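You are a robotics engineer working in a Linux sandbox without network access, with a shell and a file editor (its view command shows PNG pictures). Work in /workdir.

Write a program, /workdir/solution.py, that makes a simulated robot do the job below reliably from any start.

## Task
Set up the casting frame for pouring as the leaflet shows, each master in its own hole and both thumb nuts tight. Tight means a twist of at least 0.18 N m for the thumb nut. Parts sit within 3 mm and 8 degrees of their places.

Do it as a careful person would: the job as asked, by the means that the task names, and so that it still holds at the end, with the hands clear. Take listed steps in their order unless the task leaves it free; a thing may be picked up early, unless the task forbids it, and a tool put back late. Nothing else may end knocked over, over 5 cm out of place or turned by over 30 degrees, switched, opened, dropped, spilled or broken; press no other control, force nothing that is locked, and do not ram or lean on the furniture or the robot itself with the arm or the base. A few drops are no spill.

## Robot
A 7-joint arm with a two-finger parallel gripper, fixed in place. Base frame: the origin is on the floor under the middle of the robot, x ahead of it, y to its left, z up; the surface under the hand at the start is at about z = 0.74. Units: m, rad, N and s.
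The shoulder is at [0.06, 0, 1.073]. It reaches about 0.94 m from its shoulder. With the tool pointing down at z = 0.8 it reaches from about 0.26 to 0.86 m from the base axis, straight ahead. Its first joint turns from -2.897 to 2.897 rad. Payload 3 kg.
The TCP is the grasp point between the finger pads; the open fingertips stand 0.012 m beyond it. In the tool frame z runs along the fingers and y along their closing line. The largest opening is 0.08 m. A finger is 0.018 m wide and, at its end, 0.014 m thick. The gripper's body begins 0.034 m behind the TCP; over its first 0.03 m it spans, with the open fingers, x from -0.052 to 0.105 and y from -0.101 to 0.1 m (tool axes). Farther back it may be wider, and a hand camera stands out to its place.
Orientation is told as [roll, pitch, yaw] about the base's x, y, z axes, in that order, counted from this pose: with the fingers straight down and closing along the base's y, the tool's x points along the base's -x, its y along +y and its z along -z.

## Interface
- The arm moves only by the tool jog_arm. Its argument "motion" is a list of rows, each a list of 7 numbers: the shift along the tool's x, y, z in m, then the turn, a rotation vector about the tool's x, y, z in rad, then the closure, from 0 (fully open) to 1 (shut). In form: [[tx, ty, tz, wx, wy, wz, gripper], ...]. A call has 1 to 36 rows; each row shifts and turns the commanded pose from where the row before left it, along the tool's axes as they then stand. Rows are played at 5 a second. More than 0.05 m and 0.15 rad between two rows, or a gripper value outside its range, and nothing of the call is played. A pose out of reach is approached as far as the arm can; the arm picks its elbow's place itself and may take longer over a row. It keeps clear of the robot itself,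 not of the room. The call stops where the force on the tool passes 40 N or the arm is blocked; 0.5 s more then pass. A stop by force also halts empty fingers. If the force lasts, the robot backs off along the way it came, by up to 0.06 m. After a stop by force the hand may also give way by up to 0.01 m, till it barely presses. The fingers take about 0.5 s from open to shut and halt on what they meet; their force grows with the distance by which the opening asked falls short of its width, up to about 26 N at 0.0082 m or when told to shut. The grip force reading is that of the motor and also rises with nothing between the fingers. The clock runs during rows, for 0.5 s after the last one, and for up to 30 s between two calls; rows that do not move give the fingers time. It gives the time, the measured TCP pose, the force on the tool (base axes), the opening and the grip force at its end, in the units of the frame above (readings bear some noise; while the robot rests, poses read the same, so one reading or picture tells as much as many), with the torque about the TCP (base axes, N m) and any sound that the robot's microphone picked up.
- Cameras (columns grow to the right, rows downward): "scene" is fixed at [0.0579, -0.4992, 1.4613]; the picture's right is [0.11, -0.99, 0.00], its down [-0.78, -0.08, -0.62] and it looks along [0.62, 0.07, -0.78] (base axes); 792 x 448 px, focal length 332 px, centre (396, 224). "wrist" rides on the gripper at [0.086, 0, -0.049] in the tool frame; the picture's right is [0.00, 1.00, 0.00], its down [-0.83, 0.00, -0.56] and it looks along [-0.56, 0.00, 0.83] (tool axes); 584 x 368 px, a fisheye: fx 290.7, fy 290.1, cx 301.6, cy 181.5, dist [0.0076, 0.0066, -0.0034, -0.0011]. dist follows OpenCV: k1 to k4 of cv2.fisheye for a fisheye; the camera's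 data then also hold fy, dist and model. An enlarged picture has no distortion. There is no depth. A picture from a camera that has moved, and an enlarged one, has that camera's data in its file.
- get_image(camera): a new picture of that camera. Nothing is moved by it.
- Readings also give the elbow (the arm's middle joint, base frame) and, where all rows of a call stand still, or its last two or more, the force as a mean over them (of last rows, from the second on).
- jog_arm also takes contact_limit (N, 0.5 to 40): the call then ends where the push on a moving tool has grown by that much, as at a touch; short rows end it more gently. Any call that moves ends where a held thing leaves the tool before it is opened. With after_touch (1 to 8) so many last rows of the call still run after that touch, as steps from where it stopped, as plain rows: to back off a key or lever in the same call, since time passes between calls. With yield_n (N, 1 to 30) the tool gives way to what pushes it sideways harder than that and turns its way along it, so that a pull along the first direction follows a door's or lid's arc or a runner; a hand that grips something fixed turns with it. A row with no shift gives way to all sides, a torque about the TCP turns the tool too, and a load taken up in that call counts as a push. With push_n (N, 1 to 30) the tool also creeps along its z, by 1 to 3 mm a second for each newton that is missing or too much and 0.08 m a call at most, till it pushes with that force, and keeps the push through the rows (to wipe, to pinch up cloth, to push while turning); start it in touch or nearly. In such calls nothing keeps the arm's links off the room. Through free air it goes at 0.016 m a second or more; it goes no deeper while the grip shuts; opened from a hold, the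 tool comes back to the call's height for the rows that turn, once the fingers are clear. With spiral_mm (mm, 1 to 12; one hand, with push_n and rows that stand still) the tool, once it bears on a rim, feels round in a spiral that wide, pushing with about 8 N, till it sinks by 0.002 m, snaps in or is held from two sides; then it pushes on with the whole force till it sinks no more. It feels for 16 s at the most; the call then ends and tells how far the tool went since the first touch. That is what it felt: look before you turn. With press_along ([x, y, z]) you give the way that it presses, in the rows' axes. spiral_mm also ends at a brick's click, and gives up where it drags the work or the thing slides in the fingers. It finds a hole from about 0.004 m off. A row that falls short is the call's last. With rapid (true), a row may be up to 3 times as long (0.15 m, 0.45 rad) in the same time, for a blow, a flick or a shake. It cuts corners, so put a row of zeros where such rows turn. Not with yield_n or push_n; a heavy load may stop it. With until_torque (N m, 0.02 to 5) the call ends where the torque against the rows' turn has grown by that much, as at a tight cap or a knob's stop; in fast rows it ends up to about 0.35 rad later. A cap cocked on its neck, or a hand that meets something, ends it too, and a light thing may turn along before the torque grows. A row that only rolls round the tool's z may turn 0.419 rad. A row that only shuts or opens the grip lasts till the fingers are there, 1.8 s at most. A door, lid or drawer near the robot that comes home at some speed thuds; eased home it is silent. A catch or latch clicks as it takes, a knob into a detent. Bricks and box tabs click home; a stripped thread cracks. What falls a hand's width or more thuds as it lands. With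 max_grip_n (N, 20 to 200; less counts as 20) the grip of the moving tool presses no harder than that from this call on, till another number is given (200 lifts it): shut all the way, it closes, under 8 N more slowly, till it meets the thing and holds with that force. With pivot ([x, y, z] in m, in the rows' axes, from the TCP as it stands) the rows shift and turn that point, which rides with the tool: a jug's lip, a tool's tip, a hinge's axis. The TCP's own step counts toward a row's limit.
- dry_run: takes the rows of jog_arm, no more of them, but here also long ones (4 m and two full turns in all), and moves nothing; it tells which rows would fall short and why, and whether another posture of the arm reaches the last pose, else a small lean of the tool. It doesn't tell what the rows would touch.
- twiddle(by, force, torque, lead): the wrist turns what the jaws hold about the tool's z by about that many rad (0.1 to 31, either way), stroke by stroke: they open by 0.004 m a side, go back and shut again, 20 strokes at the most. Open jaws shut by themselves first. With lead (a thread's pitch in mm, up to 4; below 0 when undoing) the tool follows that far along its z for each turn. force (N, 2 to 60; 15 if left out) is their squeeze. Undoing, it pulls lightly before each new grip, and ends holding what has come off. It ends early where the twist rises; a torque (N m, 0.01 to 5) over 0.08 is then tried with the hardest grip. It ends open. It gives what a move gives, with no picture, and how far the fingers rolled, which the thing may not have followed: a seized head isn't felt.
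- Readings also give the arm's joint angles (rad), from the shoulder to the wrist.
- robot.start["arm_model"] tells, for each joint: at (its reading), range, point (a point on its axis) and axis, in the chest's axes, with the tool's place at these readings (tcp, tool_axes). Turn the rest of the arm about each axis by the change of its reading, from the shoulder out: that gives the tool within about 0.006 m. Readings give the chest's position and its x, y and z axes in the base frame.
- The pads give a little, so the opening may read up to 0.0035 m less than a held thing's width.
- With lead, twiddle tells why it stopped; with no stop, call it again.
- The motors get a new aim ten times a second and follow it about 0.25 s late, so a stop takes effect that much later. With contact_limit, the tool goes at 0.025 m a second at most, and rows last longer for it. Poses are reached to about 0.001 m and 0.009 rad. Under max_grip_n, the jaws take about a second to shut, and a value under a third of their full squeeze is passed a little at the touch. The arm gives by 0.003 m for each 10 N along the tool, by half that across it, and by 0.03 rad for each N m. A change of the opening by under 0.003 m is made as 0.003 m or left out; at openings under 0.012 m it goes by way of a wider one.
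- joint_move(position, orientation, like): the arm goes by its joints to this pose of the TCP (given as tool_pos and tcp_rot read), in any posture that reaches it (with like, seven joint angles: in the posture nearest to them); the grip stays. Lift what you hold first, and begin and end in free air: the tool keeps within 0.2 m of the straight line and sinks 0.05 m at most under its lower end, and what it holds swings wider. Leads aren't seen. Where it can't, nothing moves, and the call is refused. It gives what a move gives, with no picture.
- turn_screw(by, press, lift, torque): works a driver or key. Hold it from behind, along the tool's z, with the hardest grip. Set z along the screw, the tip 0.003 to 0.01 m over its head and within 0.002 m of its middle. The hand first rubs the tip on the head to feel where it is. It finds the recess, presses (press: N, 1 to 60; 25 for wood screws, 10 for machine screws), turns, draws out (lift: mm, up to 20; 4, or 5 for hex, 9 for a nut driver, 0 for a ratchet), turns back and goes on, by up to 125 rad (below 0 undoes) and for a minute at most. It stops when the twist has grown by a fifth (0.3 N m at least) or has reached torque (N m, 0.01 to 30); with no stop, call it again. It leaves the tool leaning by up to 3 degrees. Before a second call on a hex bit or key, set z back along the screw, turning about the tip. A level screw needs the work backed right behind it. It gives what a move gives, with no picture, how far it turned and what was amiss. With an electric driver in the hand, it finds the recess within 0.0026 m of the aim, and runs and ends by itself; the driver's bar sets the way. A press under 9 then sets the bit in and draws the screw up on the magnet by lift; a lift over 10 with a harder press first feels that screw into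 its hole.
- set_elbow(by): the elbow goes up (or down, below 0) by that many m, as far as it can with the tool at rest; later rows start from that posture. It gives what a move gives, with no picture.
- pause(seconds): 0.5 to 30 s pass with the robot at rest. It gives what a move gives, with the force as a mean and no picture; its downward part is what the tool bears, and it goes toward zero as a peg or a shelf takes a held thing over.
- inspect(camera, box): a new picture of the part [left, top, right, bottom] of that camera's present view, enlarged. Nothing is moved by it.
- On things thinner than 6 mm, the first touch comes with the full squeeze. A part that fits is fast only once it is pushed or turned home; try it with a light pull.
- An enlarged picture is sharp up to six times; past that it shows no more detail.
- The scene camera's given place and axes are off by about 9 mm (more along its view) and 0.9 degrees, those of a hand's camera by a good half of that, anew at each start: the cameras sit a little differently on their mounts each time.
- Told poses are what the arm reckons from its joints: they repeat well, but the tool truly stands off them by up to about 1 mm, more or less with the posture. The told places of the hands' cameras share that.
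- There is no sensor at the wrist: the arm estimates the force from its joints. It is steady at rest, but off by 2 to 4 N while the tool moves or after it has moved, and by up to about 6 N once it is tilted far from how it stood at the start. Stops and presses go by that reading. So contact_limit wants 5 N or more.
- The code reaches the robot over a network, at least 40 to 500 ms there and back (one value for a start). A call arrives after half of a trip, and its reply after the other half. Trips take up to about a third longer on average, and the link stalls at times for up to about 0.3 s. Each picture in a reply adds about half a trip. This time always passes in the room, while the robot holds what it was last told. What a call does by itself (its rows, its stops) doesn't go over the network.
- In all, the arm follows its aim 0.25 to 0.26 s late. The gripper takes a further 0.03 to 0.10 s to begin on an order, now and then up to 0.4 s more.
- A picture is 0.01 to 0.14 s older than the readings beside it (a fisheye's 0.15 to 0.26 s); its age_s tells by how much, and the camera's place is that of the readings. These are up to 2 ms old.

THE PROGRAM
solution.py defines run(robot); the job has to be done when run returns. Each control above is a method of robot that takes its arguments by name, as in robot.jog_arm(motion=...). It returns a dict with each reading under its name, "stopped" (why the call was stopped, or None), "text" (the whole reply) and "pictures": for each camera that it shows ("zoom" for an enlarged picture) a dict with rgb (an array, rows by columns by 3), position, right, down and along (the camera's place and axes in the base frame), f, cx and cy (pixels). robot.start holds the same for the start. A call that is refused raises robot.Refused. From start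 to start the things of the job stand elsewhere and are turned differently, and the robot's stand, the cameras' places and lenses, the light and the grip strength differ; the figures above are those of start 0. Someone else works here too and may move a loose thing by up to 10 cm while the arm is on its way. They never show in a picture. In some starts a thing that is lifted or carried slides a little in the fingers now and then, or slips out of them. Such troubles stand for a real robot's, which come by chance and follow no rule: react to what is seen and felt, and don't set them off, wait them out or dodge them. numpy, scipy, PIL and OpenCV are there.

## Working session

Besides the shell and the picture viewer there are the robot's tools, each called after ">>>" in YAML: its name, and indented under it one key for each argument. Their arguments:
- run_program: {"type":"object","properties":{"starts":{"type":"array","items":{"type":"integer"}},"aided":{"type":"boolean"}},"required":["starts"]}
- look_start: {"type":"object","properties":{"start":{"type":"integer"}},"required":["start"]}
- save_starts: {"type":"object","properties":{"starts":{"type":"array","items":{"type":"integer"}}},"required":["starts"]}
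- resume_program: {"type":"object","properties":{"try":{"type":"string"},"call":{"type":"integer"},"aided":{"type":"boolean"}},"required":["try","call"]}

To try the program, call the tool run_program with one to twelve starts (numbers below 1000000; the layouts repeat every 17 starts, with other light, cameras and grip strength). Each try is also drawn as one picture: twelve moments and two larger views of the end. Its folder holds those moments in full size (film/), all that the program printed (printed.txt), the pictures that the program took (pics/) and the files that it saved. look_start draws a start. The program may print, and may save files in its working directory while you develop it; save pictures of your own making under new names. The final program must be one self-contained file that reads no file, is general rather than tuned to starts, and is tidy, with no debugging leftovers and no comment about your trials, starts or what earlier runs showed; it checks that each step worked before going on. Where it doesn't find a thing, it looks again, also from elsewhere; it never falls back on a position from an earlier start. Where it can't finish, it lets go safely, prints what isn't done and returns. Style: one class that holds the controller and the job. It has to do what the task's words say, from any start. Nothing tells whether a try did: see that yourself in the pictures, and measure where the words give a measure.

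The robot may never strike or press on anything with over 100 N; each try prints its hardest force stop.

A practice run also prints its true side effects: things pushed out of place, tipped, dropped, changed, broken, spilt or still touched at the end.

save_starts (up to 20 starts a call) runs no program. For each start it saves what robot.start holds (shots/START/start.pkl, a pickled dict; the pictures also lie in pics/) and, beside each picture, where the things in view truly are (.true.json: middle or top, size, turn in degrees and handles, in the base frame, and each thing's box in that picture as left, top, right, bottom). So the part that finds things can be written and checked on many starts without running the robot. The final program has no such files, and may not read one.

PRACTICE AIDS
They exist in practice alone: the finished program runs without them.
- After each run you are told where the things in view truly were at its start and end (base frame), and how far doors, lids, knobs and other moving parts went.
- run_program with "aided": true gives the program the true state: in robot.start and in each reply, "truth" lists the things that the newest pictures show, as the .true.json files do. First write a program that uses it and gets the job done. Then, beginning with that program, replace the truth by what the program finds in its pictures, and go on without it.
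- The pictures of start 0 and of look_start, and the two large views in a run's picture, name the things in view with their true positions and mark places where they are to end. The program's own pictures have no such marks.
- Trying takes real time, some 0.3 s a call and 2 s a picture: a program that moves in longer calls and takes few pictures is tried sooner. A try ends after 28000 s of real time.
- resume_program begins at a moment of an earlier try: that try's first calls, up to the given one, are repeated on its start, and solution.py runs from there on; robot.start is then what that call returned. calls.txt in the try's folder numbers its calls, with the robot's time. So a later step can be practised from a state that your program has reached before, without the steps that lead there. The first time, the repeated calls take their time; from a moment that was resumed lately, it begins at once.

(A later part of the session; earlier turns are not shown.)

View /workdir/runs/020_start200/film.png

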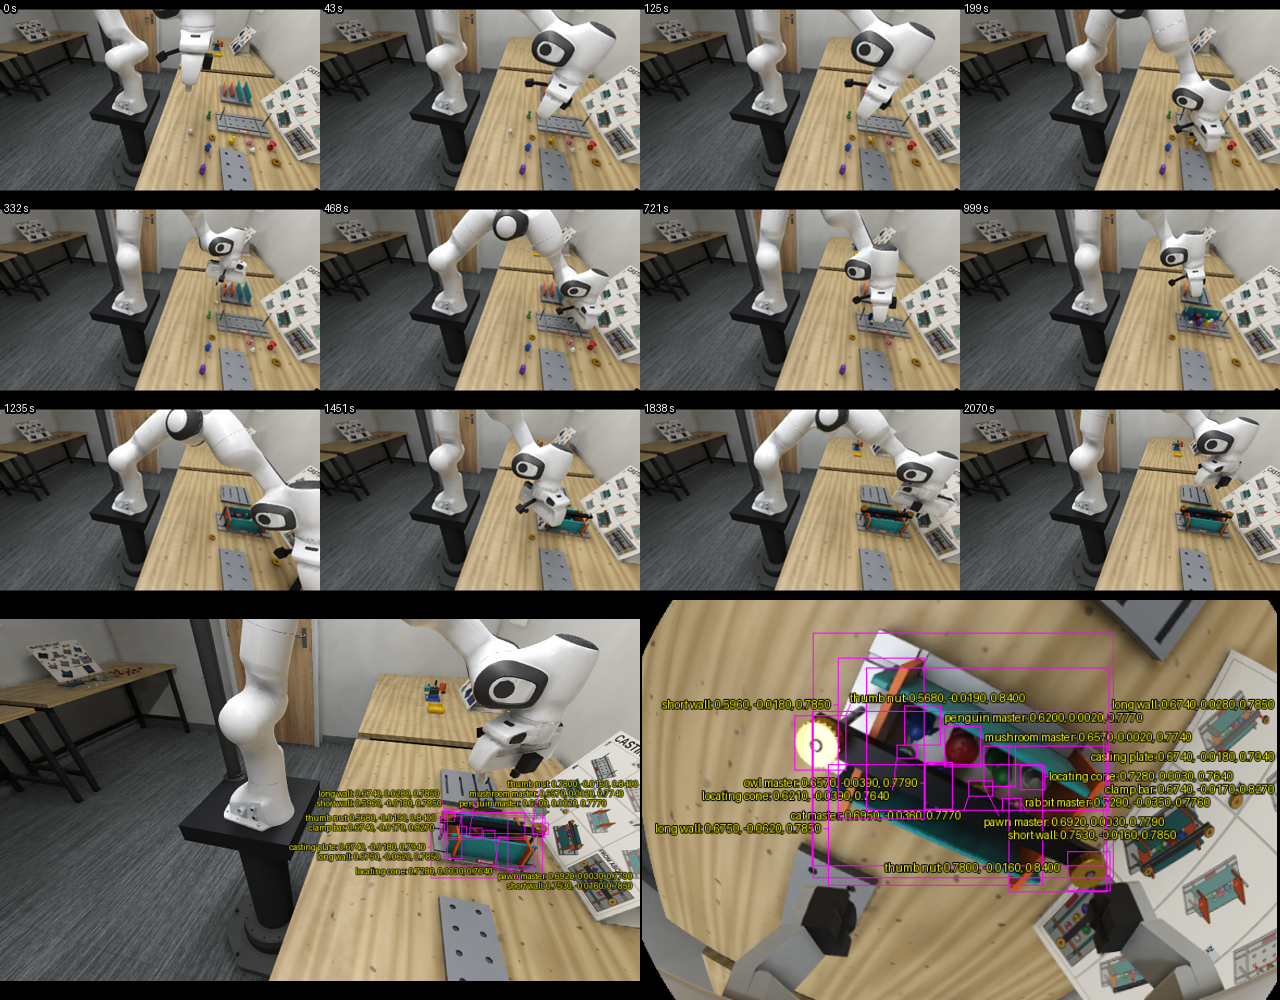

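```bash
cd /workdir && cut -c1-220 runs/020_start200/log.txt | sed -n '1,64p;405,556p' | grep -v " lower False"
```

```text
   1.5 #2  empty_hand 
  37.4 #22  calibrate True n8 mount [0.7 2.9 2.6] [-2.4 -3.7 15.7] plate [677.6 -19.8 739.1 y1.0 t0.0]
  59.9 #42  fit_plate v18 0.65 moved [-0.7 -0.4 -0.0 y0.1 t0.0]
  59.9 #42  spot_parts leaflet [859.6 24.6 739.1 y-85.7 t0.0] missing []
  59.9 #42  ===== cone move 0 0 real 97
  98.8 #48  fit_anew v21 [418.9 -141.3 739.3 y35.1 t0.0] 0.84
  98.8 #48  plan_placing at [-0.  -0.  20.1] pitch 0 w 19.7 goal [730.5 0.8 749.1 y61.1 t0.0]
 104.7 #51  fit v24 0.70 moved [-0.1 0.3 0.0 y-0.0 t0.0]
 114.7 #58  pick width 18.7 force [0.3, -0.6, -0.3] [-0.3  0.  20.2] [-0.  -0.  45.2]
 117.4 #59       ! jog_arm stopped in row 10: the held thing left the tool; the command force: [0.9, -0.2, 0.2] wrist_torque: [0.07, 0.19, 0.23] width: 0.0 heard: thud
 117.4 #59  SETBACK in travel the cone slipped out of the fingers
 120.3 #61  empty_hand 
 142.0 #81  fit_plate v32 0.65 moved [-0.2 0.1 -0.0 y-0.0 t0.0]
 142.0 #81  spot_parts leaflet [860.0 24.9 739.1 y-85.7 t0.0] missing []
 142.0 #81  ===== cone move 1 0 real 167
 174.0 #87  fit_anew v35 [621.5 -143.2 756.1 y-116.9 t115.9] 0.87
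 174.0 #87  plan_parking cone None
 183.8 #93  fit_anew v38 [609.8 -161.0 739.4 y108.6 t0.0] 0.80
 183.8 #93  plan_parking cat at [ 0.  -3.5 48.7] pitch 0 w 13.5 goal [436.0 -474.0 739.1 y60.0 t0.0]
 192.7 #96  fit v41 0.90 moved [0.1 0.4 0.0 y-0.1 t0.0]
 202.6 #103  pick width 13.3 force [0.9, -0.5, 1.2] [ 3.6  0.1 48.8] [ 0.3  0.2 90. ]
 207.0 #105  fit v42 0.92 moved [0.3 -0.4 -0.1 y-0.3 t0.1]
 207.0 #105  measure_held [ 3.2  0.4 48.9] [ 0.4  0.1 89.7]
 214.9 #110       ! jog_arm stopped in row 9: the force on the tool changed by as much a force: [-0.3, 1.4, 2.9] wrist_torque: [0.01, -0.1, 0.14] width: 0.0133
 219.2 #113  set_down 
 219.2 #113  ===== cone move 2 0 real 214
 229.7 #119  fit_anew v43 [621.6 -143.2 756.0 y-125.7 t115.7] 0.85
 229.7 #119  plan_parking cone at [ 2.   9.3 10.9] pitch 83 w 19.7 goal [473.2 267.5 740.8 y-2.1 t35.0]
 246.7 #122  fit v46 0.89 moved [-0.2 0.0 -0.0 y0.0 t0.0]
 256.3 #129  pick width 18.7 force [-0.1, 0.9, 1.5] [-9.5 -0.  10.3] [ 55.9 -69.1 -63. ]
 261.2 #130       ! jog_arm stopped in row 22: the held thing left the tool; the command force: [1.2, 0.1, 1.6] wrist_torque: [0.28, 0.0, 0.16] width: 0.0 heard: thud
 261.2 #130  SETBACK in travel the cone slipped out of the fingers
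 264.2 #132  empty_hand 
 287.9 #152  fit_plate v54 0.64 moved [0.2 -0.2 -0.0 y0.1 t0.0]
 287.9 #152  spot_parts leaflet [859.9 24.8 739.1 y-85.7 t0.0] missing []
 287.9 #152  ===== cone move 3 0 real 283
 317.2 #158  fit_anew v57 [553.7 136.8 750.0 y137.5 t90.5] 0.85
 317.2 #158  plan_parking cone at [ 0.5  9.4 21. ] pitch 90 w 19.7 goal [474.7 270.5 742.0 y-15.5 t35.0]
 338.2 #161  fit v60 0.87 moved [-0.1 -0.0 -0.1 y0.0 t0.0]
 347.9 #168  pick width 18.7 force [0.2, 1.0, 0.0] [-20.3   0.    8.4] [ 67.1 -71.1 -66.7]
 356.6 #171  fit v61 0.92 moved [-0.4 -0.6 -0.2 y0.0 t1.7]
 356.6 #171  measure_held [-20.4   0.4   9. ] [ 65.9 -69.7 -67.3]
 364.5 #176       ! jog_arm stopped in row 9: the force on the tool changed by as much a force: [1.8, 1.1, 3.0] wrist_torque: [0.31, -0.09, 0.05] width: 0.0187
 373.0 #180  set_down 
 373.0 #180  ===== cone move 4 0 real 341
 383.0 #186  fit_anew v62 [476.5 269.8 750.0 y-16.5 t90.5] 0.79
 383.0 #186  plan_parking cone at [-2.   8.5 18.9] pitch 69 w 19.7 goal [460.9 401.1 739.5 y-29.7 t12.0]
 395.2 #189  fit v65 0.90 moved [-0.6 -0.1 0.2 y-0.0 t0.0]
 404.9 #196  pick width 18.6 force [0.0, 0.4, 0.5] [-15.1  -0.   14.9] [ 61.1 -48.8 -89. ]
 410.0 #198  fit v66 0.98 moved [-0.3 -0.4 0.7 y0.1 t0.3]
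 410.0 #198  measure_held [-14.3   0.3  15. ] [ 61.1 -48.5 -88.7]
 417.1 #203       ! jog_arm stopped in row 7: the force on the tool changed by as much a force: [1.6, 0.6, 3.3] wrist_torque: [0.21, -0.07, 0.04] width: 0.0187
 424.4 #207  set_down 
 424.4 #207  ===== cone move 5 0 real 378
 435.2 #213  fit_anew v67 [463.6 404.6 739.4 y17.6 t0.0] 0.80
 435.2 #213  plan_placing at [ 0.  -0.  20.1] pitch 0 w 19.7 goal [730.5 0.8 749.1 y-28.8 t0.0]
1332.9 #780  is_home True [-0.3 1.2 0.3 y0.0 t0.7]
1332.9 #780  fit v240 0.90 moved [0.1 0.1 -0.2 y0.1 t2.6]
1332.9 #780  is_home True [-0.6 -0.1 0.3 y0.1 t2.9]
1332.9 #780  review []
1332.9 #780  ===== thumb nut move 0 13 real 1130
1344.4 #786  fit_anew v243 [778.4 -218.4 739.3 y179.6 t0.0] 0.74
1344.4 #786  plan_placing at [-0.3 -0.  14. ] pitch 0 w 29.9 goal [572.6 -21.3 831.9 y-179.1 t0.0]
1350.8 #789  fit v246 0.90 moved [0.5 -0.6 0.1 y-0.0 t0.0]
1360.2 #796  pick width 29.0 force [0.4, 0.7, 0.2] [ 0.2  0.  13.7] [  0.1  -0.2 179.9]
1364.2 #798  fit v247 0.93 moved [0.1 -0.3 0.2 y0.1 t0.6]
1364.2 #798  measure_held [ 0.3  0.3 13.6] [ -0.9  -0.1 179.9]
1364.2 #799  fit v248 0.85 moved [0.1 0.6 -0.0 y0.2 t0.0]
1370.1 #804  fit v249 0.98 moved [0.2 -0.3 0.2 y0.1 t0.5]
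1370.1 #804  measure_held [ 0.3  0.3 13.5] [ -0.8  -0.2 180. ]
1370.1 #805  fit v250 0.90 moved [-0.2 -0.2 0.1 y-0.1 t0.0]
1375.9 #808       ! jog_arm stopped in row 11: the force on the tool changed by as much  force: [-0.1, 1.5, 3.4] wrist_torque: [0.12, -0.11, 0.26] width: 0.0289
1375.9 #808  insert [0.2 0.2 8.1 y0.0 t0.5]
1379.2 #811  ===== thumb nut move 1 13 real 1173
1388.7 #817  fit_anew v251 [571.9 -21.9 840.1 y-177.2 t1.2] 0.81
1388.7 #817  is_home True [0.7 0.6 8.2 y0.0 t1.2]
1388.7 #817  ===== thumb nut move 0 14 real 1180
1399.2 #823  fit_anew v254 [526.4 -149.3 739.4 y13.7 t0.0] 0.84
1399.2 #823  plan_placing at [ 0.3 -0.1 17. ] pitch 0 w 29.9 goal [784.5 -17.5 831.9 y31.0 t0.0]
1404.3 #826  fit v257 0.89 moved [-0.2 0.3 0.1 y0.0 t0.0]
1413.6 #833       ! jog_arm stopped in row 4: the held thing left the tool; the commande force: [0.1, 0.0, -0.2] wrist_torque: [0.21, -0.17, 0.29] width: 0.0109
1418.3 #836  SETBACK in pick the thumb nut does not come free
1420.3 #838  empty_hand 
1442.2 #858  fit v265 0.77 moved [-1.7 -0.8 -0.0 y-0.0 t0.0]
1442.2 #858  spot_parts leaflet [859.6 24.9 739.1 y-85.7 t0.0] missing []
1442.2 #858  ===== thumb nut move 1 14 real 1219
1458.6 #864  fit_anew v268 [526.1 -148.2 739.3 y-5.0 t0.0] 0.87
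1458.6 #864  plan_placing at [ 0.1  0.  13.2] pitch 0 w 30.0 goal [782.8 -18.3 831.9 y1.0 t0.0]
1465.2 #867  fit v271 0.89 moved [-0.3 0.2 0.1 y0.0 t0.0]
1475.0 #874  pick width 28.9 force [0.4, -0.9, 0.0] [ 0.6  0.  12.8] [0.3 0.2 0.2]
1476.0 #875       ! jog_arm stopped in row 3: the held thing left the tool; the commande force: [0.9, -0.7, 0.9] wrist_torque: [0.14, 0.02, 0.32] width: 0.0196
1476.0 #875  SETBACK in travel the arm was stopped: stopped in row 3: the held thing left the tool; the commanded pose is now the measured one
1477.6 #876  SETBACK in empty_hand the thumb nut slipped out of the fingers
1480.5 #878  empty_hand 
1502.2 #898  fit v279 0.78 moved [0.1 0.2 -0.0 y-0.2 t0.0]
1502.2 #898  spot_parts leaflet [859.7 24.7 739.1 y-85.7 t0.0] missing []
1502.2 #898  ===== thumb nut move 2 14 real 1261
1518.4 #904  fit_anew v282 [526.8 -146.8 739.4 y-39.8 t0.0] 0.84
1518.4 #904  plan_placing at [ 0.2  0.2 17. ] pitch 0 w 29.9 goal [782.9 -18.4 831.9 y-29.2 t0.0]
1525.3 #907  fit v285 0.92 moved [-0.7 -0.1 0.0 y-0.0 t0.0]
1534.8 #914  pick width 29.3 force [0.1, -0.5, -0.7] [-0.3  0.  16.5] [  0.1   0.3 -45.3]
1538.9 #916  fit v286 0.94 moved [-0.4 0.4 0.1 y0.1 t1.5]
1538.9 #916  measure_held [-0.4  0.6 16.4] [  1.7   0.3 -45.2]
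1538.9 #917  fit v287 0.85 moved [0.3 0.3 -0.1 y0.1 t0.0]
1544.8 #922  fit v288 0.95 moved [-0.4 0.4 0.2 y0.1 t1.7]
1544.8 #922  measure_held [-0.4  0.6 16.4] [  1.8   0.6 -45.2]
1544.8 #923  fit v289 0.89 moved [-0.2 0.3 -0.2 y-0.0 t0.0]
1550.2 #926       ! jog_arm stopped in row 11: the force on the tool changed by as much  force: [0.2, 0.3, 2.0] wrist_torque: [0.18, -0.13, 0.34] width: 0.0291
1550.2 #926  insert [-0.2 -0.0 7.7 y-0.0 t0.4]
1553.5 #929  ===== thumb nut move 3 14 real 1301
1562.8 #935  fit_anew v290 [784.0 -17.8 839.6 y-21.4 t0.9] 0.74
1562.8 #935  is_home True [1.0 0.1 7.8 y0.0 t0.9]
1562.8 #935  ===== review
1571.8 #941  fit v293 0.74 moved [1.1 -0.3 0.0 y-0.1 t0.0]
1571.8 #941  fit v293 0.75 moved [0.0 -0.2 0.5 y0.1 t0.0]
1571.8 #941  is_home True [-0.5 -0.2 0.6 y0.2 t0.3]
1571.8 #941  fit v293 0.63 moved [-0.0 0.0 0.3 y0.1 t0.1]
1571.8 #941  is_home True [-0.3 1.2 0.6 y0.1 t0.6]
1571.8 #941  fit v293 0.77 moved [0.0 -0.2 -0.2 y0.2 t0.3]
1571.8 #941  is_home True [0.4 -0.1 0.3 y0.4 t0.3]
1571.8 #941  fit v293 0.90 moved [-0.1 -0.0 0.4 y0.1 t1.0]
1571.8 #941  is_home True [-0.7 -0.1 0.6 y0.2 t1.9]
1571.8 #941  fit v293 0.76 moved [-0.3 0.1 -0.6 y0.2 t1.9]
1571.8 #941  is_home True [0.4 0.7 7.6 y0.0 t3.1]
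1571.8 #941  review []
1571.8 #941  ===== tighten_nuts
1577.5 #945  fit v296 0.93 moved [-1.1 0.4 0.8 y0.1 t0.3]
1577.5 #945  sight_nut [-1.5 -0.4 8.4 y-0.0 t0.3] TRUE []
1582.9 #950  fit v297 0.91 moved [-0.1 0.1 -0.0 y0.0 t0.1]
1582.9 #950  sight_nut [-1.5 -0.3 8.4 y-0.0 t0.1] TRUE []
1634.7 #952       ! twiddle  force: [1.0, 0.8, 1.2] wrist_torque: [0.19, 0.01, 0.33] width: 0.0447 fingers rolled: 12.008
1635.5 #954  fit v298 0.90 moved [-0.8 -0.1 -2.1 y0.1 t0.4]
1635.5 #954  sight_nut [-2.3 -0.3 6.3 y-0.0 t0.4] TRUE []
1677.9 #956       ! twiddle  force: [-0.1, 1.4, 0.9] wrist_torque: [0.3, -0.14, 0.24] width: 0.0447 fingers rolled: 12.008
1679.2 #958  fit v299 0.90 moved [1.3 0.7 -2.9 y-0.1 t0.5]
1679.2 #958  sight_nut [-1.0 0.4 3.4 y-0.0 t0.5] TRUE []
1728.8 #960       ! twiddle  force: [1.9, -0.1, 1.3] wrist_torque: [0.3, 0.09, 0.28] width: 0.0447 fingers rolled: 11.537
1730.1 #962  fit v300 0.92 moved [-0.9 0.7 -2.0 y0.0 t0.4]
1730.1 #962  sight_nut [-1.9 1.1 1.4 y0.0 t0.4] TRUE []
1736.7 #967  fit v301 0.92 moved [-3.0 0.9 0.7 y-0.1 t0.1]
1736.7 #967  sight_nut [-2.1 0.6 8.5 y-0.0 t0.1] TRUE []
1741.9 #972  fit v302 0.90 moved [-0.3 0.0 -0.2 y-0.1 t0.5]
1741.9 #972  sight_nut [-2.4 0.6 8.3 y-0.0 t0.5] TRUE []
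1794.4 #974       ! twiddle  force: [-0.2, 0.0, 1.1] wrist_torque: [0.33, -0.1, 0.49] width: 0.0454 fingers rolled: 12.008
1795.6 #976  fit v303 0.88 moved [-0.2 -0.1 -2.6 y-0.1 t0.4]
1795.6 #976  sight_nut [-2.6 0.6 5.8 y-0.0 t0.4] TRUE []
1838.3 #978       ! twiddle  force: [0.2, 1.1, 0.4] wrist_torque: [0.2, -0.03, 0.34] width: 0.0452 fingers rolled: 12.008
1839.5 #980  fit v304 0.93 moved [1.5 0.6 -2.4 y-0.0 t0.3]
1839.5 #980  sight_nut [-1.1 1.2 3.4 y-0.0 t0.3] TRUE []
1890.4 #982       ! twiddle  force: [1.6, 0.4, 1.5] wrist_torque: [0.19, 0.05, 0.48] width: 0.0451 fingers rolled: 11.572
1891.2 #984  fit v305 0.89 moved [-0.3 0.2 -2.3 y0.1 t0.5]
1891.2 #984  sight_nut [-1.4 1.4 1.1 y0.0 t0.5] TRUE []
1898.0 #989  fit v306 0.93 moved [0.3 -0.2 0.1 y0.1 t0.4]
1898.0 #989  sight_nut [-1.6 0.9 1.6 y-0.0 t0.4] TRUE []
1920.3 #1000       ! jog_arm stopped in row 6: the torque grew by the amount asked; the c force: [-1.4, 1.0, 0.8] wrist_torque: [-0.15, -0.34, 0.22] width: 0.0291
1921.3 #1001  twist_nut True
1926.2 #1005  fit v307 0.92 moved [-1.2 -0.4 0.1 y-0.1 t0.3]
1926.2 #1005  sight_nut [-2.6 1.0 1.3 y0.0 t0.3] TRUE []
1946.9 #1016       ! jog_arm stopped in row 4: the torque grew by the amount asked; the c force: [1.5, 0.5, 2.0] wrist_torque: [-0.04, 0.03, 0.13] width: 0.0285
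1947.9 #1017  twist_nut True
1953.0 #1021  fit v308 0.91 moved [-0.7 0.8 -0.7 y0.0 t0.3]
1953.0 #1021  sight_nut [-2.2 1.7 0.9 y0.0 t0.3] TRUE []
1972.9 #1032       ! jog_arm stopped in row 2: the torque grew by the amount asked; the c force: [0.1, 0.5, -0.1] wrist_torque: [0.1, -0.06, 0.24] width: 0.0289
1973.9 #1033  twist_nut True
1979.0 #1037  fit v309 0.94 moved [-0.3 0.5 -0.4 y-0.1 t0.5]
1979.0 #1037  sight_nut [-2.9 1.5 0.9 y0.0 t0.5] TRUE []
2001.0 #1048       ! jog_arm stopped in row 8: the torque grew by the amount asked; the c force: [0.6, 0.4, 0.0] wrist_torque: [0.42, -0.06, 0.31] width: 0.0286
2002.0 #1049  twist_nut True
2006.7 #1053  fit v310 0.91 moved [-0.9 0.1 0.0 y0.0 t0.4]
2006.7 #1053  sight_nut [-3.2 1.9 0.9 y0.0 t0.4] TRUE []
2026.4 #1064       ! jog_arm stopped in row 2: the torque grew by the amount asked; the c force: [1.4, 1.2, 1.6] wrist_torque: [-0.12, -0.02, 0.33] width: 0.0289
2027.4 #1065  twist_nut True
2032.5 #1069  fit v311 0.93 moved [-0.8 1.0 0.0 y-0.1 t0.5]
2032.5 #1069  sight_nut [-3.7 2.4 0.9 y-0.0 t0.5] TRUE []
2054.6 #1080       ! jog_arm stopped in row 8: the torque grew by the amount asked; the c force: [0.5, 1.1, 1.7] wrist_torque: [0.09, 0.05, 0.43] width: 0.0286
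2055.5 #1081  twist_nut True
2057.1 #1082  ===== review
2066.6 #1088  fit v312 0.80 moved [-1.9 2.2 -0.2 y-0.1 t0.0]
2066.6 #1088  fit v312 0.74 moved [-0.1 -0.3 -0.7 y-0.1 t0.4]
2066.6 #1088  is_home True [-0.6 -0.5 -0.1 y0.1 t0.1]
2066.6 #1088  fit v312 0.68 moved [-0.2 -0.8 -0.5 y-0.1 t0.6]
2066.6 #1088  is_home True [-0.5 0.3 0.1 y0.0 t0.1]
2066.6 #1088  fit v312 0.88 moved [0.1 0.2 -0.8 y0.1 t1.6]
2066.6 #1088  is_home True [-0.6 0.1 -0.2 y0.2 t0.3]
2066.6 #1088  fit v312 0.74 moved [2.8 -2.3 -0.9 y-0.0 t2.5]
2066.6 #1088  is_home True [-0.3 -0.4 0.0 y0.0 t2.9]
2066.6 #1088  review []
2066.6 #1088  ===== stand_clear
2068.9 #1090  empty_hand 
2070.3 #1091  stand_clear long wall [-0.6 -0.5 -0.1 y0.1 t0.1] long wall [-0.5 0.3 0.1 y0.0 t0.1] short wall [-0.3 0.6 1.1 y0.0 t1.0] short wall [0.4 -0.1 0.3 y0.4 t0.3] clamp bar [-0.6 0.1 -0.2 y0.2 t0.3] thumb nut [-0.
2070.3 #1091  END real 2227
```

```bash
cd /workdir && cut -c1-220 runs/020_start203/log.txt | sed -n '335,415p;520,556p' | grep -v " lower False"; echo; cut -c1-220 runs/020_start202/log.txt | sed -n '40,66p;484,528p' | grep -v " lower False"; echo; cut -c1-220 runs/020_start201/log.txt | sed -n '345,362p;480,501p'
```

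```text
1156.1 #597       ! jog_arm stopped in row 29: the force on the tool changed by as much  force: [-0.9, -1.2, 1.3] wrist_torque: [0.27, -0.35, 0.09] width: 0.0055
1156.1 #597  insert [-1.3 -0.6 1.0 y-0.0 t0.1]
1160.5 #600  ===== short wall move 1 11 real 1000
1171.5 #606  fit_anew v183 [401.3 590.0 748.1 y51.7 t0.2] 0.79
1171.5 #606  is_home True [-0.6 -1.2 0.3 y0.1 t0.2]
1171.5 #606  ===== review
1182.0 #612  fit v186 0.67 moved [0.1 -0.7 -0.2 y0.1 t0.0]
1182.0 #612  fit v186 0.62 moved [0.2 -0.2 1.0 y-0.1 t0.4]
1182.0 #612  is_home True [0.9 -0.5 1.9 y-0.1 t0.9]
1182.0 #612  fit v186 0.79 moved [-0.4 1.4 0.8 y0.2 t1.2]
1182.0 #612  is_home True [0.3 1.8 1.7 y0.3 t1.4]
1182.0 #612  fit v186 0.84 moved [-0.2 -0.4 0.2 y0.1 t0.1]
1182.0 #612  is_home True [0.2 -0.3 0.3 y0.1 t0.6]
1182.0 #612  fit v186 0.78 moved [0.6 -0.5 0.2 y-0.1 t0.4]
1182.0 #612  is_home True [0.0 -1.6 0.5 y-0.0 t0.6]
1182.0 #612  review []
1182.0 #612  ===== clamp bar move 0 12 real 1014
1195.7 #618  fit_anew v189 [735.6 346.4 739.1 y135.0 t0.0] 0.75
1195.7 #618  plan_placing at [ 0.   0.  13.5] pitch 0 w 20.0 goal [462.6 541.1 819.8 y-38.4 t0.0]
1203.7 #621  fit v192 0.97 moved [0.0 0.4 -0.0 y0.1 t0.0]
1215.3 #628  pick width 19.8 force [-0.6, -0.7, -2.2] [ 0.6 -0.  14. ] [  -0.3   -0.  -180. ]
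1222.9 #630  fit v193 0.88 moved [0.0 -0.2 -0.0 y-0.1 t0.1]
1222.9 #630  measure_held [ 0.6  0.2 14.1] [  0.4   0.  179.9]
1222.9 #631  fit v194 0.64 moved [-0.4 -0.2 -0.2 y-0.0 t0.0]
1230.3 #636  fit v195 0.86 moved [0.0 -0.2 -0.0 y-0.1 t0.2]
1230.3 #636  measure_held [ 0.6  0.2 14. ] [  0.6   0.  179.9]
1230.3 #637  fit v196 0.67 moved [-0.2 -0.3 -0.3 y0.0 t0.0]
1236.3 #640       ! jog_arm stopped in row 7: the force on the tool changed by as much a force: [-2.2, -1.7, 0.0] wrist_torque: [0.1, -0.4, 0.07] width: 0.0198
1237.3 #641  rise 11.2
1240.2 #644  fit v197 0.88 moved [-0.1 -0.2 -0.1 y-0.0 t0.6]
1240.2 #644  measure_held [ 0.5  0.2 14.1] [ -0.7   0.  180. ]
1240.2 #645  fit v198 0.65 moved [-0.1 0.1 -0.3 y-0.0 t0.0]
1250.5 #648       ! jog_arm stopped in row 28: the force on the tool changed by as much  force: [-1.7, -1.6, 1.8] wrist_torque: [0.47, -0.28, 0.15] width: 0.0198
1250.5 #648  insert [1.1 0.1 0.4 y-0.0 t0.4]
1254.5 #651  ===== clamp bar move 1 12 real 1077
1264.9 #657  fit_anew v199 [463.6 540.7 820.9 y-38.4 t0.7] 0.91
1264.9 #657  is_home True [1.7 0.7 1.0 y-0.1 t0.7]
1264.9 #657  ===== review
1274.9 #663  fit v202 0.70 moved [1.2 0.8 -0.0 y-0.0 t0.0]
1274.9 #663  fit v202 0.71 moved [0.2 -0.1 0.7 y-0.7 t1.1]
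1274.9 #663  is_home False [1.1 -0.6 2.6 y-0.8 t1.7]
1274.9 #663  fit v202 0.71 moved [-0.2 0.0 0.1 y-0.1 t0.3]
1274.9 #663  is_home True [0.1 1.8 1.8 y0.2 t1.7]
1274.9 #663  fit v202 0.81 moved [0.0 0.3 -0.1 y0.0 t0.4]
1274.9 #663  is_home True [0.2 0.1 0.1 y0.1 t0.3]
1274.9 #663  fit v202 0.72 moved [-0.1 0.3 0.0 y-0.1 t0.2]
1274.9 #663  is_home True [-0.1 -1.3 0.5 y-0.1 t0.5]
1274.9 #663  fit v202 0.84 moved [-1.1 -0.8 -0.1 y-0.1 t1.1]
1274.9 #663  is_home True [0.6 -0.0 0.9 y-0.2 t0.5]
1274.9 #663  review ['long wall']
1274.9 #663  ===== long wall move 3 8 real 1091
1284.6 #669  fit_anew v205 [501.9 589.7 751.1 y-38.4 t14.7] 0.76
1284.6 #669  is_home False [0.2 16.6 3.2 y0.0 t14.7]
1284.6 #669  plan_parking long wall None
1284.6 #669  SETBACK in advance there is no way to grasp the long wall
1287.8 #671  empty_hand 
1317.3 #691  fit v215 0.82 moved [0.7 -0.2 -0.0 y-0.1 t0.0]
1317.3 #691  spot_parts leaflet [593.3 675.0 739.1 y-36.7 t0.0] missing []
1317.3 #691  ===== long wall move 4 8 real 1123
1334.5 #697  fit_anew v218 [491.9 577.1 749.4 y-38.4 t1.4] 0.74
1334.5 #697  is_home True [-0.5 0.7 1.5 y0.1 t1.4]
1334.5 #697  ===== thumb nut move 0 13 real 1132
1346.9 #703  fit_anew v221 [304.3 420.1 739.5 y11.1 t0.0] 0.79
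1346.9 #703  plan_placing at [ 0.2  0.3 17. ] pitch 0 w 29.9 goal [380.6 606.5 831.8 y21.5 t0.0]
1354.6 #706  fit v224 0.92 moved [-0.6 -0.1 0.1 y0.0 t0.0]
1367.0 #713  pick width 29.5 force [0.2, -0.2, -1.3] [ 0.4 -0.  16.5] [ -0.   -0.2 -59.9]
1370.2 #715  fit v225 0.99 moved [-0.5 -0.0 0.0 y0.1 t0.0]
1370.2 #715  measure_held [ 0.7  0.4 16.5] [  0.   -0.2 -59.8]
1370.2 #716  fit v226 0.88 moved [-0.5 0.4 -0.1 y0.0 t0.0]
1377.8 #721  fit v227 0.99 moved [-0.5 -0.0 0.1 y0.1 t0.0]
1377.8 #721  measure_held [ 0.7  0.4 16.5] [  0.   -0.2 -59.8]
1377.8 #722  fit v228 0.91 moved [0.4 -0.0 -0.1 y0.1 t0.0]
1384.5 #725       ! jog_arm stopped in row 10: the force on the tool changed by as much  force: [-3.9, 1.1, 1.2] wrist_torque: [0.06, -0.49, 0.08] width: 0.0295
2012.7 #929  twist_nut True
2014.5 #930  ===== review
2025.0 #936  fit v268 0.63 moved [-0.8 -2.1 -0.1 y-0.2 t0.0]
2025.0 #936  fit v268 0.70 moved [-0.3 -0.8 0.9 y0.3 t0.6]
2025.0 #936  is_home False [-0.0 0.8 2.5 y0.3 t2.2]
2025.0 #936  fit v268 0.73 moved [0.2 1.2 0.8 y0.1 t1.3]
2025.0 #936  is_home False [0.1 2.0 2.2 y0.3 t1.8]
2025.0 #936  fit v268 0.81 moved [0.3 0.0 -0.2 y-0.1 t0.3]
2025.0 #936  is_home True [0.5 0.6 0.0 y0.1 t0.4]
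2025.0 #936  fit v268 0.68 moved [-0.2 -0.1 0.3 y-0.0 t0.3]
2025.0 #936  is_home True [-0.1 -1.2 0.7 y-0.1 t0.1]
2025.0 #936  fit v268 0.85 moved [0.2 -0.7 -0.0 y0.2 t0.5]
2025.0 #936  is_home True [0.8 -0.6 1.1 y0.2 t0.6]
2025.0 #936  fit v268 0.85 moved [2.2 1.0 0.0 y-0.0 t0.9]
2025.0 #936  is_home True [0.3 -0.9 1.0 y0.0 t0.8]
2025.0 #936  fit v268 0.84 moved [1.5 0.7 0.4 y0.2 t0.7]
2025.0 #936  is_home True [-0.1 -0.8 1.0 y0.0 t0.5]
2025.0 #936  review ['long wall', 'long wall']
2025.0 #936  ===== long wall move 6 8 real 2189
2034.8 #942  fit_anew v271 [501.8 589.5 751.5 y-38.8 t16.4] 0.83
2034.8 #942  is_home False [0.5 18.9 3.6 y-0.1 t16.4]
2034.8 #942  plan_parking long wall None
2034.8 #942  SETBACK in advance there is no way to grasp the long wall
2037.9 #944  empty_hand 
2067.2 #964  fit_plate v281 0.69 moved [0.9 -0.1 -0.0 y0.0 t0.0]
2067.2 #964  spot_parts leaflet [593.7 675.2 739.1 y-36.6 t0.0] missing []
2067.2 #964  ===== long wall move 7 8 real 2220
2083.2 #970  fit_anew v284 [489.7 575.3 749.0 y-38.7 t0.8] 0.65
2083.2 #970  is_home True [-0.9 0.4 1.2 y-0.1 t0.8]
2083.2 #970  ===== long wall move 3 9 real 2229
2093.6 #976  fit_anew v287 [433.4 504.9 749.3 y-38.6 t0.8] 0.79
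2093.6 #976  is_home True [-0.9 1.2 1.4 y0.0 t0.8]
2093.6 #976  ===== stand_clear
2096.3 #978  empty_hand 
2098.0 #979  stand_clear long wall [-0.9 0.4 1.2 y-0.1 t0.8] long wall [-0.9 1.2 1.4 y0.0 t0.8] short wall [0.5 0.6 0.0 y0.1 t0.4] short wall [-0.1 -1.2 0.7 y-0.1 t0.1] clamp bar [0.8 -0.6 1.1 y0.2 t0.6] thumb nut [0.3 -
2098.0 #979  END real 2237

 203.0 #104  fit_plate v39 0.83 moved [-0.0 -0.1 0.1 y-0.0 t0.0]
 209.3 #107       ! jog_arm stopped in row 12: the force on the tool changed by as much  force: [-0.2, 0.3, 1.8] wrist_torque: [-0.15, 0.04, 0.13] width: 0.0235
 209.3 #107  insert [1.0 -0.3 0.2 y-0.1 t0.3]
 213.8 #110  ===== mushroom move 1 1 real 193
 224.5 #116  fit_anew v40 [609.7 -41.7 748.8 y-10.9 t0.9] 0.85
 224.5 #116  is_home True [-0.4 -0.4 0.1 y-2.0 t0.9]
 224.5 #116  ===== penguin move 0 2 real 201
 237.3 #122  fit_anew v43 [781.5 -237.5 739.1 y105.6 t0.0] 0.92
 237.3 #122  plan_placing at [ 3.3  1.6 27.4] pitch 12 w 24.9 goal [574.6 -35.8 748.7 y-8.9 t0.0]
 245.4 #125  fit v46 0.96 moved [0.2 -0.5 -0.0 y-0.2 t0.1]
 257.6 #132  pick width 23.8 force [0.1, -0.7, -0.7] [-1.9  0.3 27.3] [  3.2 -11.7 -30.3]
 263.7 #134  fit v47 0.96 moved [0.1 -0.7 -0.1 y-0.7 t1.2]
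 263.7 #134  measure_held [-1.7 -0.4 27.5] [  2.6 -12.7 -31. ]
 263.7 #135  fit_plate v48 0.80 moved [0.0 -0.8 0.0 y0.1 t0.0]
 263.7 #135  SETBACK in insert the hand has no room with the penguin as it is held
 266.4 #136  plan_parking penguin at [ 3.8  2.3 27.2] pitch 13 w 25.8 goal [424.0 318.0 738.7 y30.0 t0.0]
 270.6 #138  fit v49 0.97 moved [0.2 -0.7 -0.1 y-1.0 t1.2]
 270.6 #138  measure_held [-1.7 -0.3 27.5] [  2.7 -12.7 -31.4]
 278.6 #143       ! jog_arm stopped in row 7: the force on the tool changed by as much a force: [-0.6, 0.7, 2.3] wrist_torque: [-0.13, -0.01, 0.04] width: 0.0238
 283.8 #146  set_down 
 284.8 #147  empty_hand 
 290.5 #148  travel miss [2.2 0.6 3.1] [-0.913, 0.099, 0.082, 2.178, -0.009, 1.079, 0.003]
 312.5 #167  fit_plate v57 0.64 moved [-0.7 -0.1 -0.0 y0.2 t0.0]
 312.5 #167  spot_parts leaflet [840.3 -122.8 738.8 y-92.0 t0.1] missing []
1645.6 #795  sight_nut [-2.1 0.8 1.5 y0.0 t0.5] TRUE []
1652.2 #800  fit v245 0.93 moved [0.2 0.3 -0.2 y-0.0 t0.2]
1652.2 #800  sight_nut [-2.0 -1.8 1.1 y0.0 t0.2] TRUE []
1676.2 #811       ! jog_arm  force: [1.9, 2.9, -1.0] wrist_torque: [-0.08, 0.13, 0.07] width: 0.0286
1677.3 #812  twist_nut False
1682.6 #816  fit v246 0.95 moved [-0.4 -0.7 0.1 y0.1 t0.4]
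1682.6 #816  sight_nut [-2.5 0.0 1.6 y0.0 t0.4] TRUE []
1707.6 #827       ! jog_arm  force: [-4.4, -0.1, 1.5] wrist_torque: [-0.03, -0.04, 0.01] width: 0.0286
1709.1 #828  twist_nut False
1714.2 #832  fit v247 0.92 moved [-0.7 0.4 -0.8 y-0.1 t0.3]
1714.2 #832  sight_nut [-2.6 -1.4 0.3 y0.0 t0.3] TRUE []
1737.8 #843       ! jog_arm stopped in row 3: the torque grew by the amount asked; the c force: [1.0, 0.4, -1.6] wrist_torque: [-0.15, 0.11, -0.19] width: 0.0286
1738.9 #844  twist_nut True
1744.3 #848  fit v248 0.96 moved [-0.6 -1.5 -0.7 y0.1 t0.4]
1744.3 #848  sight_nut [-3.2 -1.5 0.9 y0.0 t0.4] TRUE []
1766.4 #859       ! jog_arm stopped in row 3: the torque grew by the amount asked; the c force: [0.1, 0.6, -0.4] wrist_torque: [-0.22, 0.11, -0.11] width: 0.0286
1767.4 #860  twist_nut True
1772.8 #864  fit v249 0.92 moved [-0.4 -0.4 -0.1 y-0.0 t0.4]
1772.8 #864  sight_nut [-3.1 -1.8 0.2 y0.0 t0.4] TRUE []
1795.2 #875       ! jog_arm stopped in row 5: the torque grew by the amount asked; the c force: [0.9, 0.0, -0.5] wrist_torque: [-0.04, 0.25, -0.16] width: 0.0286
1796.3 #876  twist_nut True
1801.6 #880  fit v250 0.95 moved [-0.4 0.2 -0.7 y0.2 t0.4]
1801.6 #880  sight_nut [-3.6 -1.3 0.2 y0.0 t0.4] TRUE []
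1825.5 #891       ! jog_arm stopped in row 3: the torque grew by the amount asked; the c force: [0.6, -0.1, -1.0] wrist_torque: [0.19, 0.33, -0.07] width: 0.0286
1826.5 #892  twist_nut True
1828.3 #893  ===== review
1837.9 #899  fit v251 0.70 moved [-2.7 -2.1 -0.0 y-0.3 t0.0]
1837.9 #899  fit v251 0.74 moved [-0.6 -0.4 -0.1 y-0.1 t0.4]
1837.9 #899  is_home True [-0.7 -1.0 0.7 y0.0 t0.4]
1837.9 #899  fit v251 0.72 moved [-0.2 -0.4 0.2 y-0.1 t0.4]
1837.9 #899  is_home True [-0.5 0.2 0.7 y-0.0 t0.2]
1837.9 #899  fit v251 0.90 moved [-0.0 -0.3 -0.1 y0.1 t1.8]
1837.9 #899  is_home True [-0.4 -0.0 0.3 y0.1 t1.5]
1837.9 #899  fit v251 0.80 moved [2.7 1.8 0.1 y0.2 t0.4]
1837.9 #899  is_home True [-0.4 -0.0 0.3 y-0.0 t0.6]
1837.9 #899  review []
1837.9 #899  ===== stand_clear
1840.7 #901  empty_hand 
1842.2 #902  stand_clear long wall [-0.7 -1.0 0.7 y0.0 t0.4] long wall [-0.5 0.2 0.7 y-0.0 t0.2] short wall [-0.0 0.6 0.3 y0.2 t0.6] short wall [-0.1 -1.5 -0.2 y0.0 t1.1] clamp bar [-0.4 -0.0 0.3 y0.1 t1.5] thumb nut [-0

1055.3 #600  fit v190 0.79 moved [0.3 -2.9 0.8 y-0.0 t2.8]
1055.3 #600  is_home True [0.2 -3.5 1.7 y0.1 t3.1]
1055.3 #600  fit v190 0.79 moved [0.2 -0.2 0.2 y-0.1 t0.2]
1055.3 #600  is_home True [0.5 -0.4 -0.4 y0.0 t0.3]
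1055.3 #600  fit v190 0.90 moved [-0.6 -0.9 -0.0 y-0.3 t0.4]
1055.3 #600  is_home True [-0.1 0.3 0.2 y-0.1 t0.7]
1055.3 #600  review []
1055.3 #600  ===== thumb nut move 0 13 real 857
1065.4 #606  fit_anew v193 [449.0 -3.4 739.6 y-5.6 t0.0] 0.88
1065.4 #606  plan_placing at [ 0.3  0.1 17. ] pitch 0 w 29.9 goal [667.4 70.8 832.3 y15.8 t0.0]
1072.0 #609  fit v196 0.00 moved [0.0 0.0 0.0 y-0.0 t0.0]
1072.0 #609  SETBACK in pick the thumb nut has been moved
1075.9 #611  empty_hand 
1102.0 #631  fit v204 0.74 moved [0.5 -0.8 -0.1 y0.2 t0.0]
1102.0 #631  spot_parts leaflet [857.3 -103.8 739.5 y-90.8 t0.1] missing []
1102.0 #631  ===== thumb nut move 1 13 real 895
1119.7 #637  fit_anew v207 [448.1 -74.6 739.7 y90.6 t0.0] 0.81
1119.7 #637  plan_placing at [ 0.  -0.3 17. ] pitch 0 w 29.9 goal [666.3 70.3 832.3 y121.0 t0.0]
1749.0 #859  twist_nut True
1750.7 #860  ===== review
1760.6 #866  fit v250 0.76 moved [-0.5 -0.4 -0.2 y0.0 t0.0]
1760.6 #866  fit v250 0.78 moved [0.1 0.2 -0.3 y-0.0 t0.3]
1760.6 #866  is_home True [0.1 0.5 0.2 y-0.0 t0.1]
1760.6 #866  fit v250 0.70 moved [-0.3 -0.5 -0.1 y-0.0 t0.5]
1760.6 #866  is_home True [0.2 -4.3 1.8 y-0.0 t3.9]
1760.6 #866  fit v250 0.75 moved [-0.0 -0.5 -0.1 y0.1 t0.2]
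1760.6 #866  is_home True [0.0 0.4 0.0 y0.1 t0.2]
1760.6 #866  fit v250 0.81 moved [-0.0 -0.5 -0.5 y0.1 t0.2]
1760.6 #866  is_home True [0.5 -0.6 -0.8 y0.1 t0.3]
1760.6 #866  fit v250 0.85 moved [0.5 0.0 -0.3 y0.0 t0.4]
1760.6 #866  is_home True [0.4 0.4 -0.2 y0.1 t0.9]
1760.6 #866  fit v250 0.88 moved [1.7 -0.2 -1.3 y-0.3 t0.6]
1760.6 #866  is_home True [0.4 0.2 -0.5 y0.0 t0.3]
1760.6 #866  fit v250 0.85 moved [-0.1 -1.3 -0.4 y0.0 t1.1]
1760.6 #866  is_home True [-0.4 -0.1 0.3 y0.0 t1.0]
1760.6 #866  review []
1760.6 #866  ===== stand_clear
1763.5 #868  empty_hand 
1765.0 #869  stand_clear long wall [0.1 0.5 0.2 y-0.0 t0.1] long wall [0.2 -4.3 1.8 y-0.0 t3.9] short wall [0.0 0.4 0.0 y0.1 t0.2] short wall [0.5 -0.6 -0.8 y0.1 t0.3] clamp bar [0.4 0.4 -0.2 y0.1 t0.9] thumb nut [0.4 0.
1765.0 #869  END real 1914
```

```bash
cd /workdir && cut -c1-200 runs/019_start8/log.txt | grep -v " lower False\| fit v\|fit_plate\|empty_hand\|jog_arm" | head -120
```

```text
   0.0 #0  EXP 8 namespace(skip=('wall', 'bar', 'nut', 'mushroom', 'pawn'), drop=('master',), tighten=False, over=0.0)
  50.8 #26  calibrate True n8 mount [-1.   5.1  2.2] [ 2.7 -5.  -1.7] plate [532.5 499.4 739.7 y-42.4 t0.0]
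  75.6 #46  spot_parts leaflet [695.4 591.1 739.7 y-46.1 t0.0] missing []
  75.6 #46  ===== cone move 0 0 real 76
 110.4 #52  fit_anew v23 [730.1 478.5 740.0 y11.3 t0.0] 0.90
 110.4 #52  plan_placing at [-1.6 -0.9 21.4] pitch 12 w 19.7 goal [585.3 476.5 749.7 y-42.3 t0.0]
 128.2 #62  pick width 18.9 force [2.2, 0.3, -3.3] [ 2.5  0.  22. ] [ -2.9  11.4 -29.4]
 131.0 #63  rise 124.2
 132.3 #64  DROPPING cone
 136.8 #66  SETBACK in advance the cone slipped out of the fingers
 165.4 #88  spot_parts leaflet [695.3 591.1 739.7 y-46.1 t0.0] missing []
 165.4 #88  ===== cone move 1 0 real 146
 193.0 #94  fit_anew v37 [615.4 64.8 740.0 y-23.7 t0.0] 0.85
 193.0 #94  plan_placing at [ 0.  -0.  20.1] pitch 0 w 19.7 goal [585.4 476.7 749.7 y17.7 t0.0]
 211.4 #104  pick width 18.5 force [0.7, -0.7, -1.7] [ 0.1  0.1 20.6] [  0.1   0.1 -59.8]
 216.7 #106  measure_held [ 0.2  0.3 20.7] [ -0.    0.5 -60. ] TRUE d[-0.7  0.3 -0.5] tilt 0 vs 0
 223.5 #112  measure_held [-0.6  0.2 20.9] [  1.   -1.8 -60.5] TRUE d[ 0.4  0.  -1.2] tilt 0 vs 2
 229.9 #116  insert [0.5 0.8 -0.7 y-0.0 t0.3]
 234.6 #119  ===== cone move 2 0 real 191
 244.1 #125  fit_anew v45 [586.0 478.1 750.1 y-42.5 t1.1] 0.87
 244.1 #125  is_home True [-0.2 0.6 0.4 y0.0 t1.1]
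 244.1 #125  ===== penguin move 0 2 real 198
 254.2 #131  fit_anew v48 [443.5 214.0 739.9 y159.3 t0.1] 0.96
 254.2 #131  plan_placing at [-2.2  0.9 27.3] pitch 0 w 25.9 goal [505.9 550.4 749.7 y-42.4 t0.0]
 273.7 #141  pick width 24.8 force [0.5, 0.3, -1.4] [ 2.1  0.3 27.6] [   0.4    0.1 -165.1]
 276.4 #142  rise 117.9
 277.4 #143  DROPPING penguin
 281.9 #145  SETBACK in advance the penguin slipped out of the fingers
 312.5 #167  spot_parts leaflet [695.5 591.5 739.7 y-46.1 t0.1] missing []
 312.5 #167  ===== penguin move 1 2 real 262
 343.2 #173  fit_anew v62 [424.8 252.3 753.9 y-9.5 t97.6] 0.93
 343.2 #173  plan_parking penguin at [-9.8 -9.7 27.9] pitch 90 w 23.2 goal [644.9 70.1 739.9 y-167.6 t24.0]
 367.1 #183  pick width 22.0 force [0.8, -0.1, 0.7] [-27.5  -0.2  13.8] [-101.7  -40.9  101.5]
 376.4 #186  measure_held [-27.4  -1.2  13.8] [-102.2  -37.2  100.3] TRUE d[-0.2  0.2 -0.4] tilt 24 vs 24
 392.3 #195  set_down 
 392.3 #195  ===== penguin move 2 2 real 310
 402.7 #201  fit_anew v67 [663.1 41.4 753.9 y-51.4 t96.2] 0.91
 402.7 #201  plan_parking penguin at [ 4.2  3.1 22.4] pitch 69 w 23.3 goal [714.2 -94.6 740.5 y14.4 t12.0]
 422.8 #211  pick width 22.4 force [1.5, 0.2, -2.2] [-19.1   0.6  12.5] [ 26.1 -65.3 -37.7]
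 428.1 #213  measure_held [-18.6   0.7  12.6] [ 25.7 -64.9 -37.5] TRUE d[-0.4  0.3 -0.3] tilt 12 vs 12
 443.4 #222  set_down 
 443.4 #222  ===== penguin move 3 2 real 343
 453.6 #228  fit_anew v72 [697.6 -112.8 753.8 y163.0 t98.6] 0.89
 453.6 #228  plan_parking penguin at [ 8.2 -8.8 21. ] pitch 48 w 23.2 goal [723.9 12.9 739.6 y-119.4 t12.0]
 471.9 #238  pick width 22.4 force [3.7, -1.5, -5.1] [ 7.6 -0.4 22.9] [ -55.7   23.3 -124.9]
 479.3 #240  measure_held [ 8.4 -0.2 22.9] [ -55.6   22.4 -124.2] TRUE d[-0.7  0.1  0.3] tilt 12 vs 12
 495.0 #249  set_down 
 495.0 #249  ===== penguin move 4 2 real 377
 506.1 #255  fit_anew v77 [724.6 13.7 739.7 y0.0 t0.0] 0.00
 506.1 #255  SETBACK in advance the penguin is not where it was
 532.4 #277  spot_parts leaflet [695.8 589.7 739.7 y-46.0 t0.0] missing []
 532.4 #277  ===== penguin move 5 2 real 417
 559.2 #283  fit_anew v90 [695.1 -27.0 754.2 y92.1 t98.5] 0.90
 559.2 #283  plan_parking penguin at [ 8.  -8.8 23.7] pitch 69 w 23.2 goal [638.2 97.7 739.5 y105.6 t12.0]
 579.3 #293  pick width 22.4 force [1.4, -1.2, -1.5] [-18.6   0.3  19.9] [-27.8 -64.7  40.2]
 585.5 #295  measure_held [-18.4   0.6  19.7] [-26.8 -65.5  40.1] TRUE d[-0.4  0.7 -0.1] tilt 12 vs 12
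 600.9 #304  set_down 
 600.9 #304  ===== penguin move 6 2 real 459
 611.3 #310  fit_anew v95 [638.5 99.2 740.1 y106.0 t0.0] 0.92
 611.3 #310  plan_placing at [-2.2  0.9 27.3] pitch 0 w 25.9 goal [505.1 549.5 749.7 y-42.4 t0.0]
 628.4 #320  pick width 24.8 force [0.8, -0.4, -0.8] [ 2.3  0.3 26.5] [  -0.2    0.2 -165.2]
 636.2 #322  measure_held [ 2.4  0.5 26.4] [   0.3    0.3 -165.3] TRUE d[-0.6 -0.8 -0.5] tilt 0 vs 0
 643.4 #328  measure_held [ 2.4  0.5 26.4] [   0.4    0.2 -165.3] TRUE d[-0.4 -1.2  0.2] tilt 0 vs 0
 649.4 #332  insert [0.0 0.3 0.1 y0.1 t0.4]
 654.1 #335  ===== penguin move 7 2 real 497
 663.0 #341  fit_anew v103 [506.2 550.8 749.5 y-42.3 t0.0] 0.96
 663.0 #341  is_home True [0.1 0.6 -0.2 y0.1 t0.0]
 663.0 #341  ===== cone move 0 4 real 504
 676.5 #347  fit_anew v106 [825.6 451.8 749.1 y3.2 t2.1] 0.29
 676.5 #347  SETBACK in advance the cone is not where it was
 704.0 #369  spot_parts leaflet [695.2 591.4 739.7 y-46.0 t0.0] missing ['cone']
 743.9 #389  spot_parts leaflet [694.4 591.3 739.7 y-46.1 t0.0] missing []
 743.9 #389  ===== cone move 1 4 real 593
 777.5 #395  fit_anew v129 [805.0 463.3 767.0 y56.5 t84.2] 0.37
 777.5 #395  SETBACK in advance the cone is not where it was
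 805.4 #417  spot_parts leaflet [695.5 591.4 739.7 y-46.1 t0.0] missing []
 805.4 #417  ===== cone move 2 4 real 644
 834.1 #423  fit_anew v142 [709.2 586.8 742.3 y0.7 t23.5] 0.31
 834.1 #423  SETBACK in advance the cone is not where it was
 862.1 #445  spot_parts leaflet [695.2 591.5 739.7 y-46.1 t0.0] missing []
 862.1 #445  ===== cone move 3 4 real 698
 892.5 #451  fit_anew v155 [475.6 471.8 749.5 y7.6 t25.2] 0.29
 892.5 #451  SETBACK in advance the cone is not where it was
 919.7 #473  spot_parts leaflet [695.8 591.3 739.7 y-46.0 t0.0] missing []
 919.7 #473  ===== cone move 4 4 real 747
 949.9 #479  fit_anew v168 [816.2 476.2 753.5 y-96.4 t84.7] 0.34
 949.9 #479  SETBACK in advance the cone is not where it was
 977.6 #501  spot_parts leaflet [695.0 591.5 739.7 y-46.0 t0.0] missing []
 977.6 #501  ===== cone move 5 4 real 796
1008.7 #507  fit_anew v181 [805.2 478.0 744.8 y3.1 t9.3] 0.36
1008.7 #507  SETBACK in advance the cone is not where it was
1036.5 #529  spot_parts leaflet [695.1 591.2 739.7 y-46.0 t0.0] missing ['cone']
1080.4 #549  spot_parts leaflet [694.0 591.3 739.8 y-46.1 t0.0] missing []
1080.4 #549  ===== cone move 6 4 real 890
1114.7 #555  fit_anew v204 [832.8 450.8 770.9 y-110.3 t108.4] 0.31
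1114.7 #555  SETBACK in advance the cone is not where it was
1142.5 #577  spot_parts leaflet [695.4 591.6 739.7 y-46.0 t0.0] missing []
1142.5 #577  ===== cone move 7 4 real 941
1173.5 #583  fit_anew v217 [785.2 510.4 739.8 y-0.1 t33.6] 0.27
1173.5 #583  SETBACK in advance the cone is not where it was
1201.5 #605  spot_parts leaflet [695.6 591.3 739.7 y-46.0 t0.0] missing []
1201.5 #605  ===== cone move 8 4 real 988
1231.0 #611  fit_anew v230 [785.9 510.0 741.0 y-4.8 t34.9] 0.30
1231.0 #611  SETBACK in advance the cone is not where it was
1258.2 #633  spot_parts leaflet [695.8 591.5 739.7 y-46.1 t0.0] missing []
1258.2 #633  ===== cone move 9 4 real 1033
1285.9 #639  fit_anew v243 [786.5 509.2 740.5 y-18.4 t32.0] 0.32
1285.9 #639  SETBACK in advance the cone is not where it was
1313.7 #661  spot_parts leaflet [695.5 591.3 739.7 y-46.0 t0.0] missing []
1313.7 #661  ===== cone move 10 4 real 1079
1343.1 #667  fit_anew v256 [836.2 453.7 759.3 y-81.5 t80.1] 0.31
1343.1 #667  SETBACK in advance the cone is not where it was
1370.8 #689  spot_parts leaflet [695.4 590.9 739.7 y-46.0 t0.1] missing []
1370.8 #689  ===== cone move 11 4 real 1128
1401.6 #695  fit_anew v269 [849.3 455.0 772.8 y-64.4 t134.7] 0.25
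1401.6 #695  SETBACK in advance the cone is not where it was
1429.2 #717  spot_parts leaflet [695.5 591.5 739.7 y-46.0 t0.0] missing []
1429.2 #717  ===== rabbit move 0 5 real 1178
1457.6 #723  fit_anew v282 [613.9 232.4 752.4 y0.4 t99.1] 0.90
1457.6 #723  plan_parking rabbit at [-10.6   4.8  20.5] pitch 83 w 25.4 goal [645.2 68.2 740.6 y-119.1 t24.0]
```

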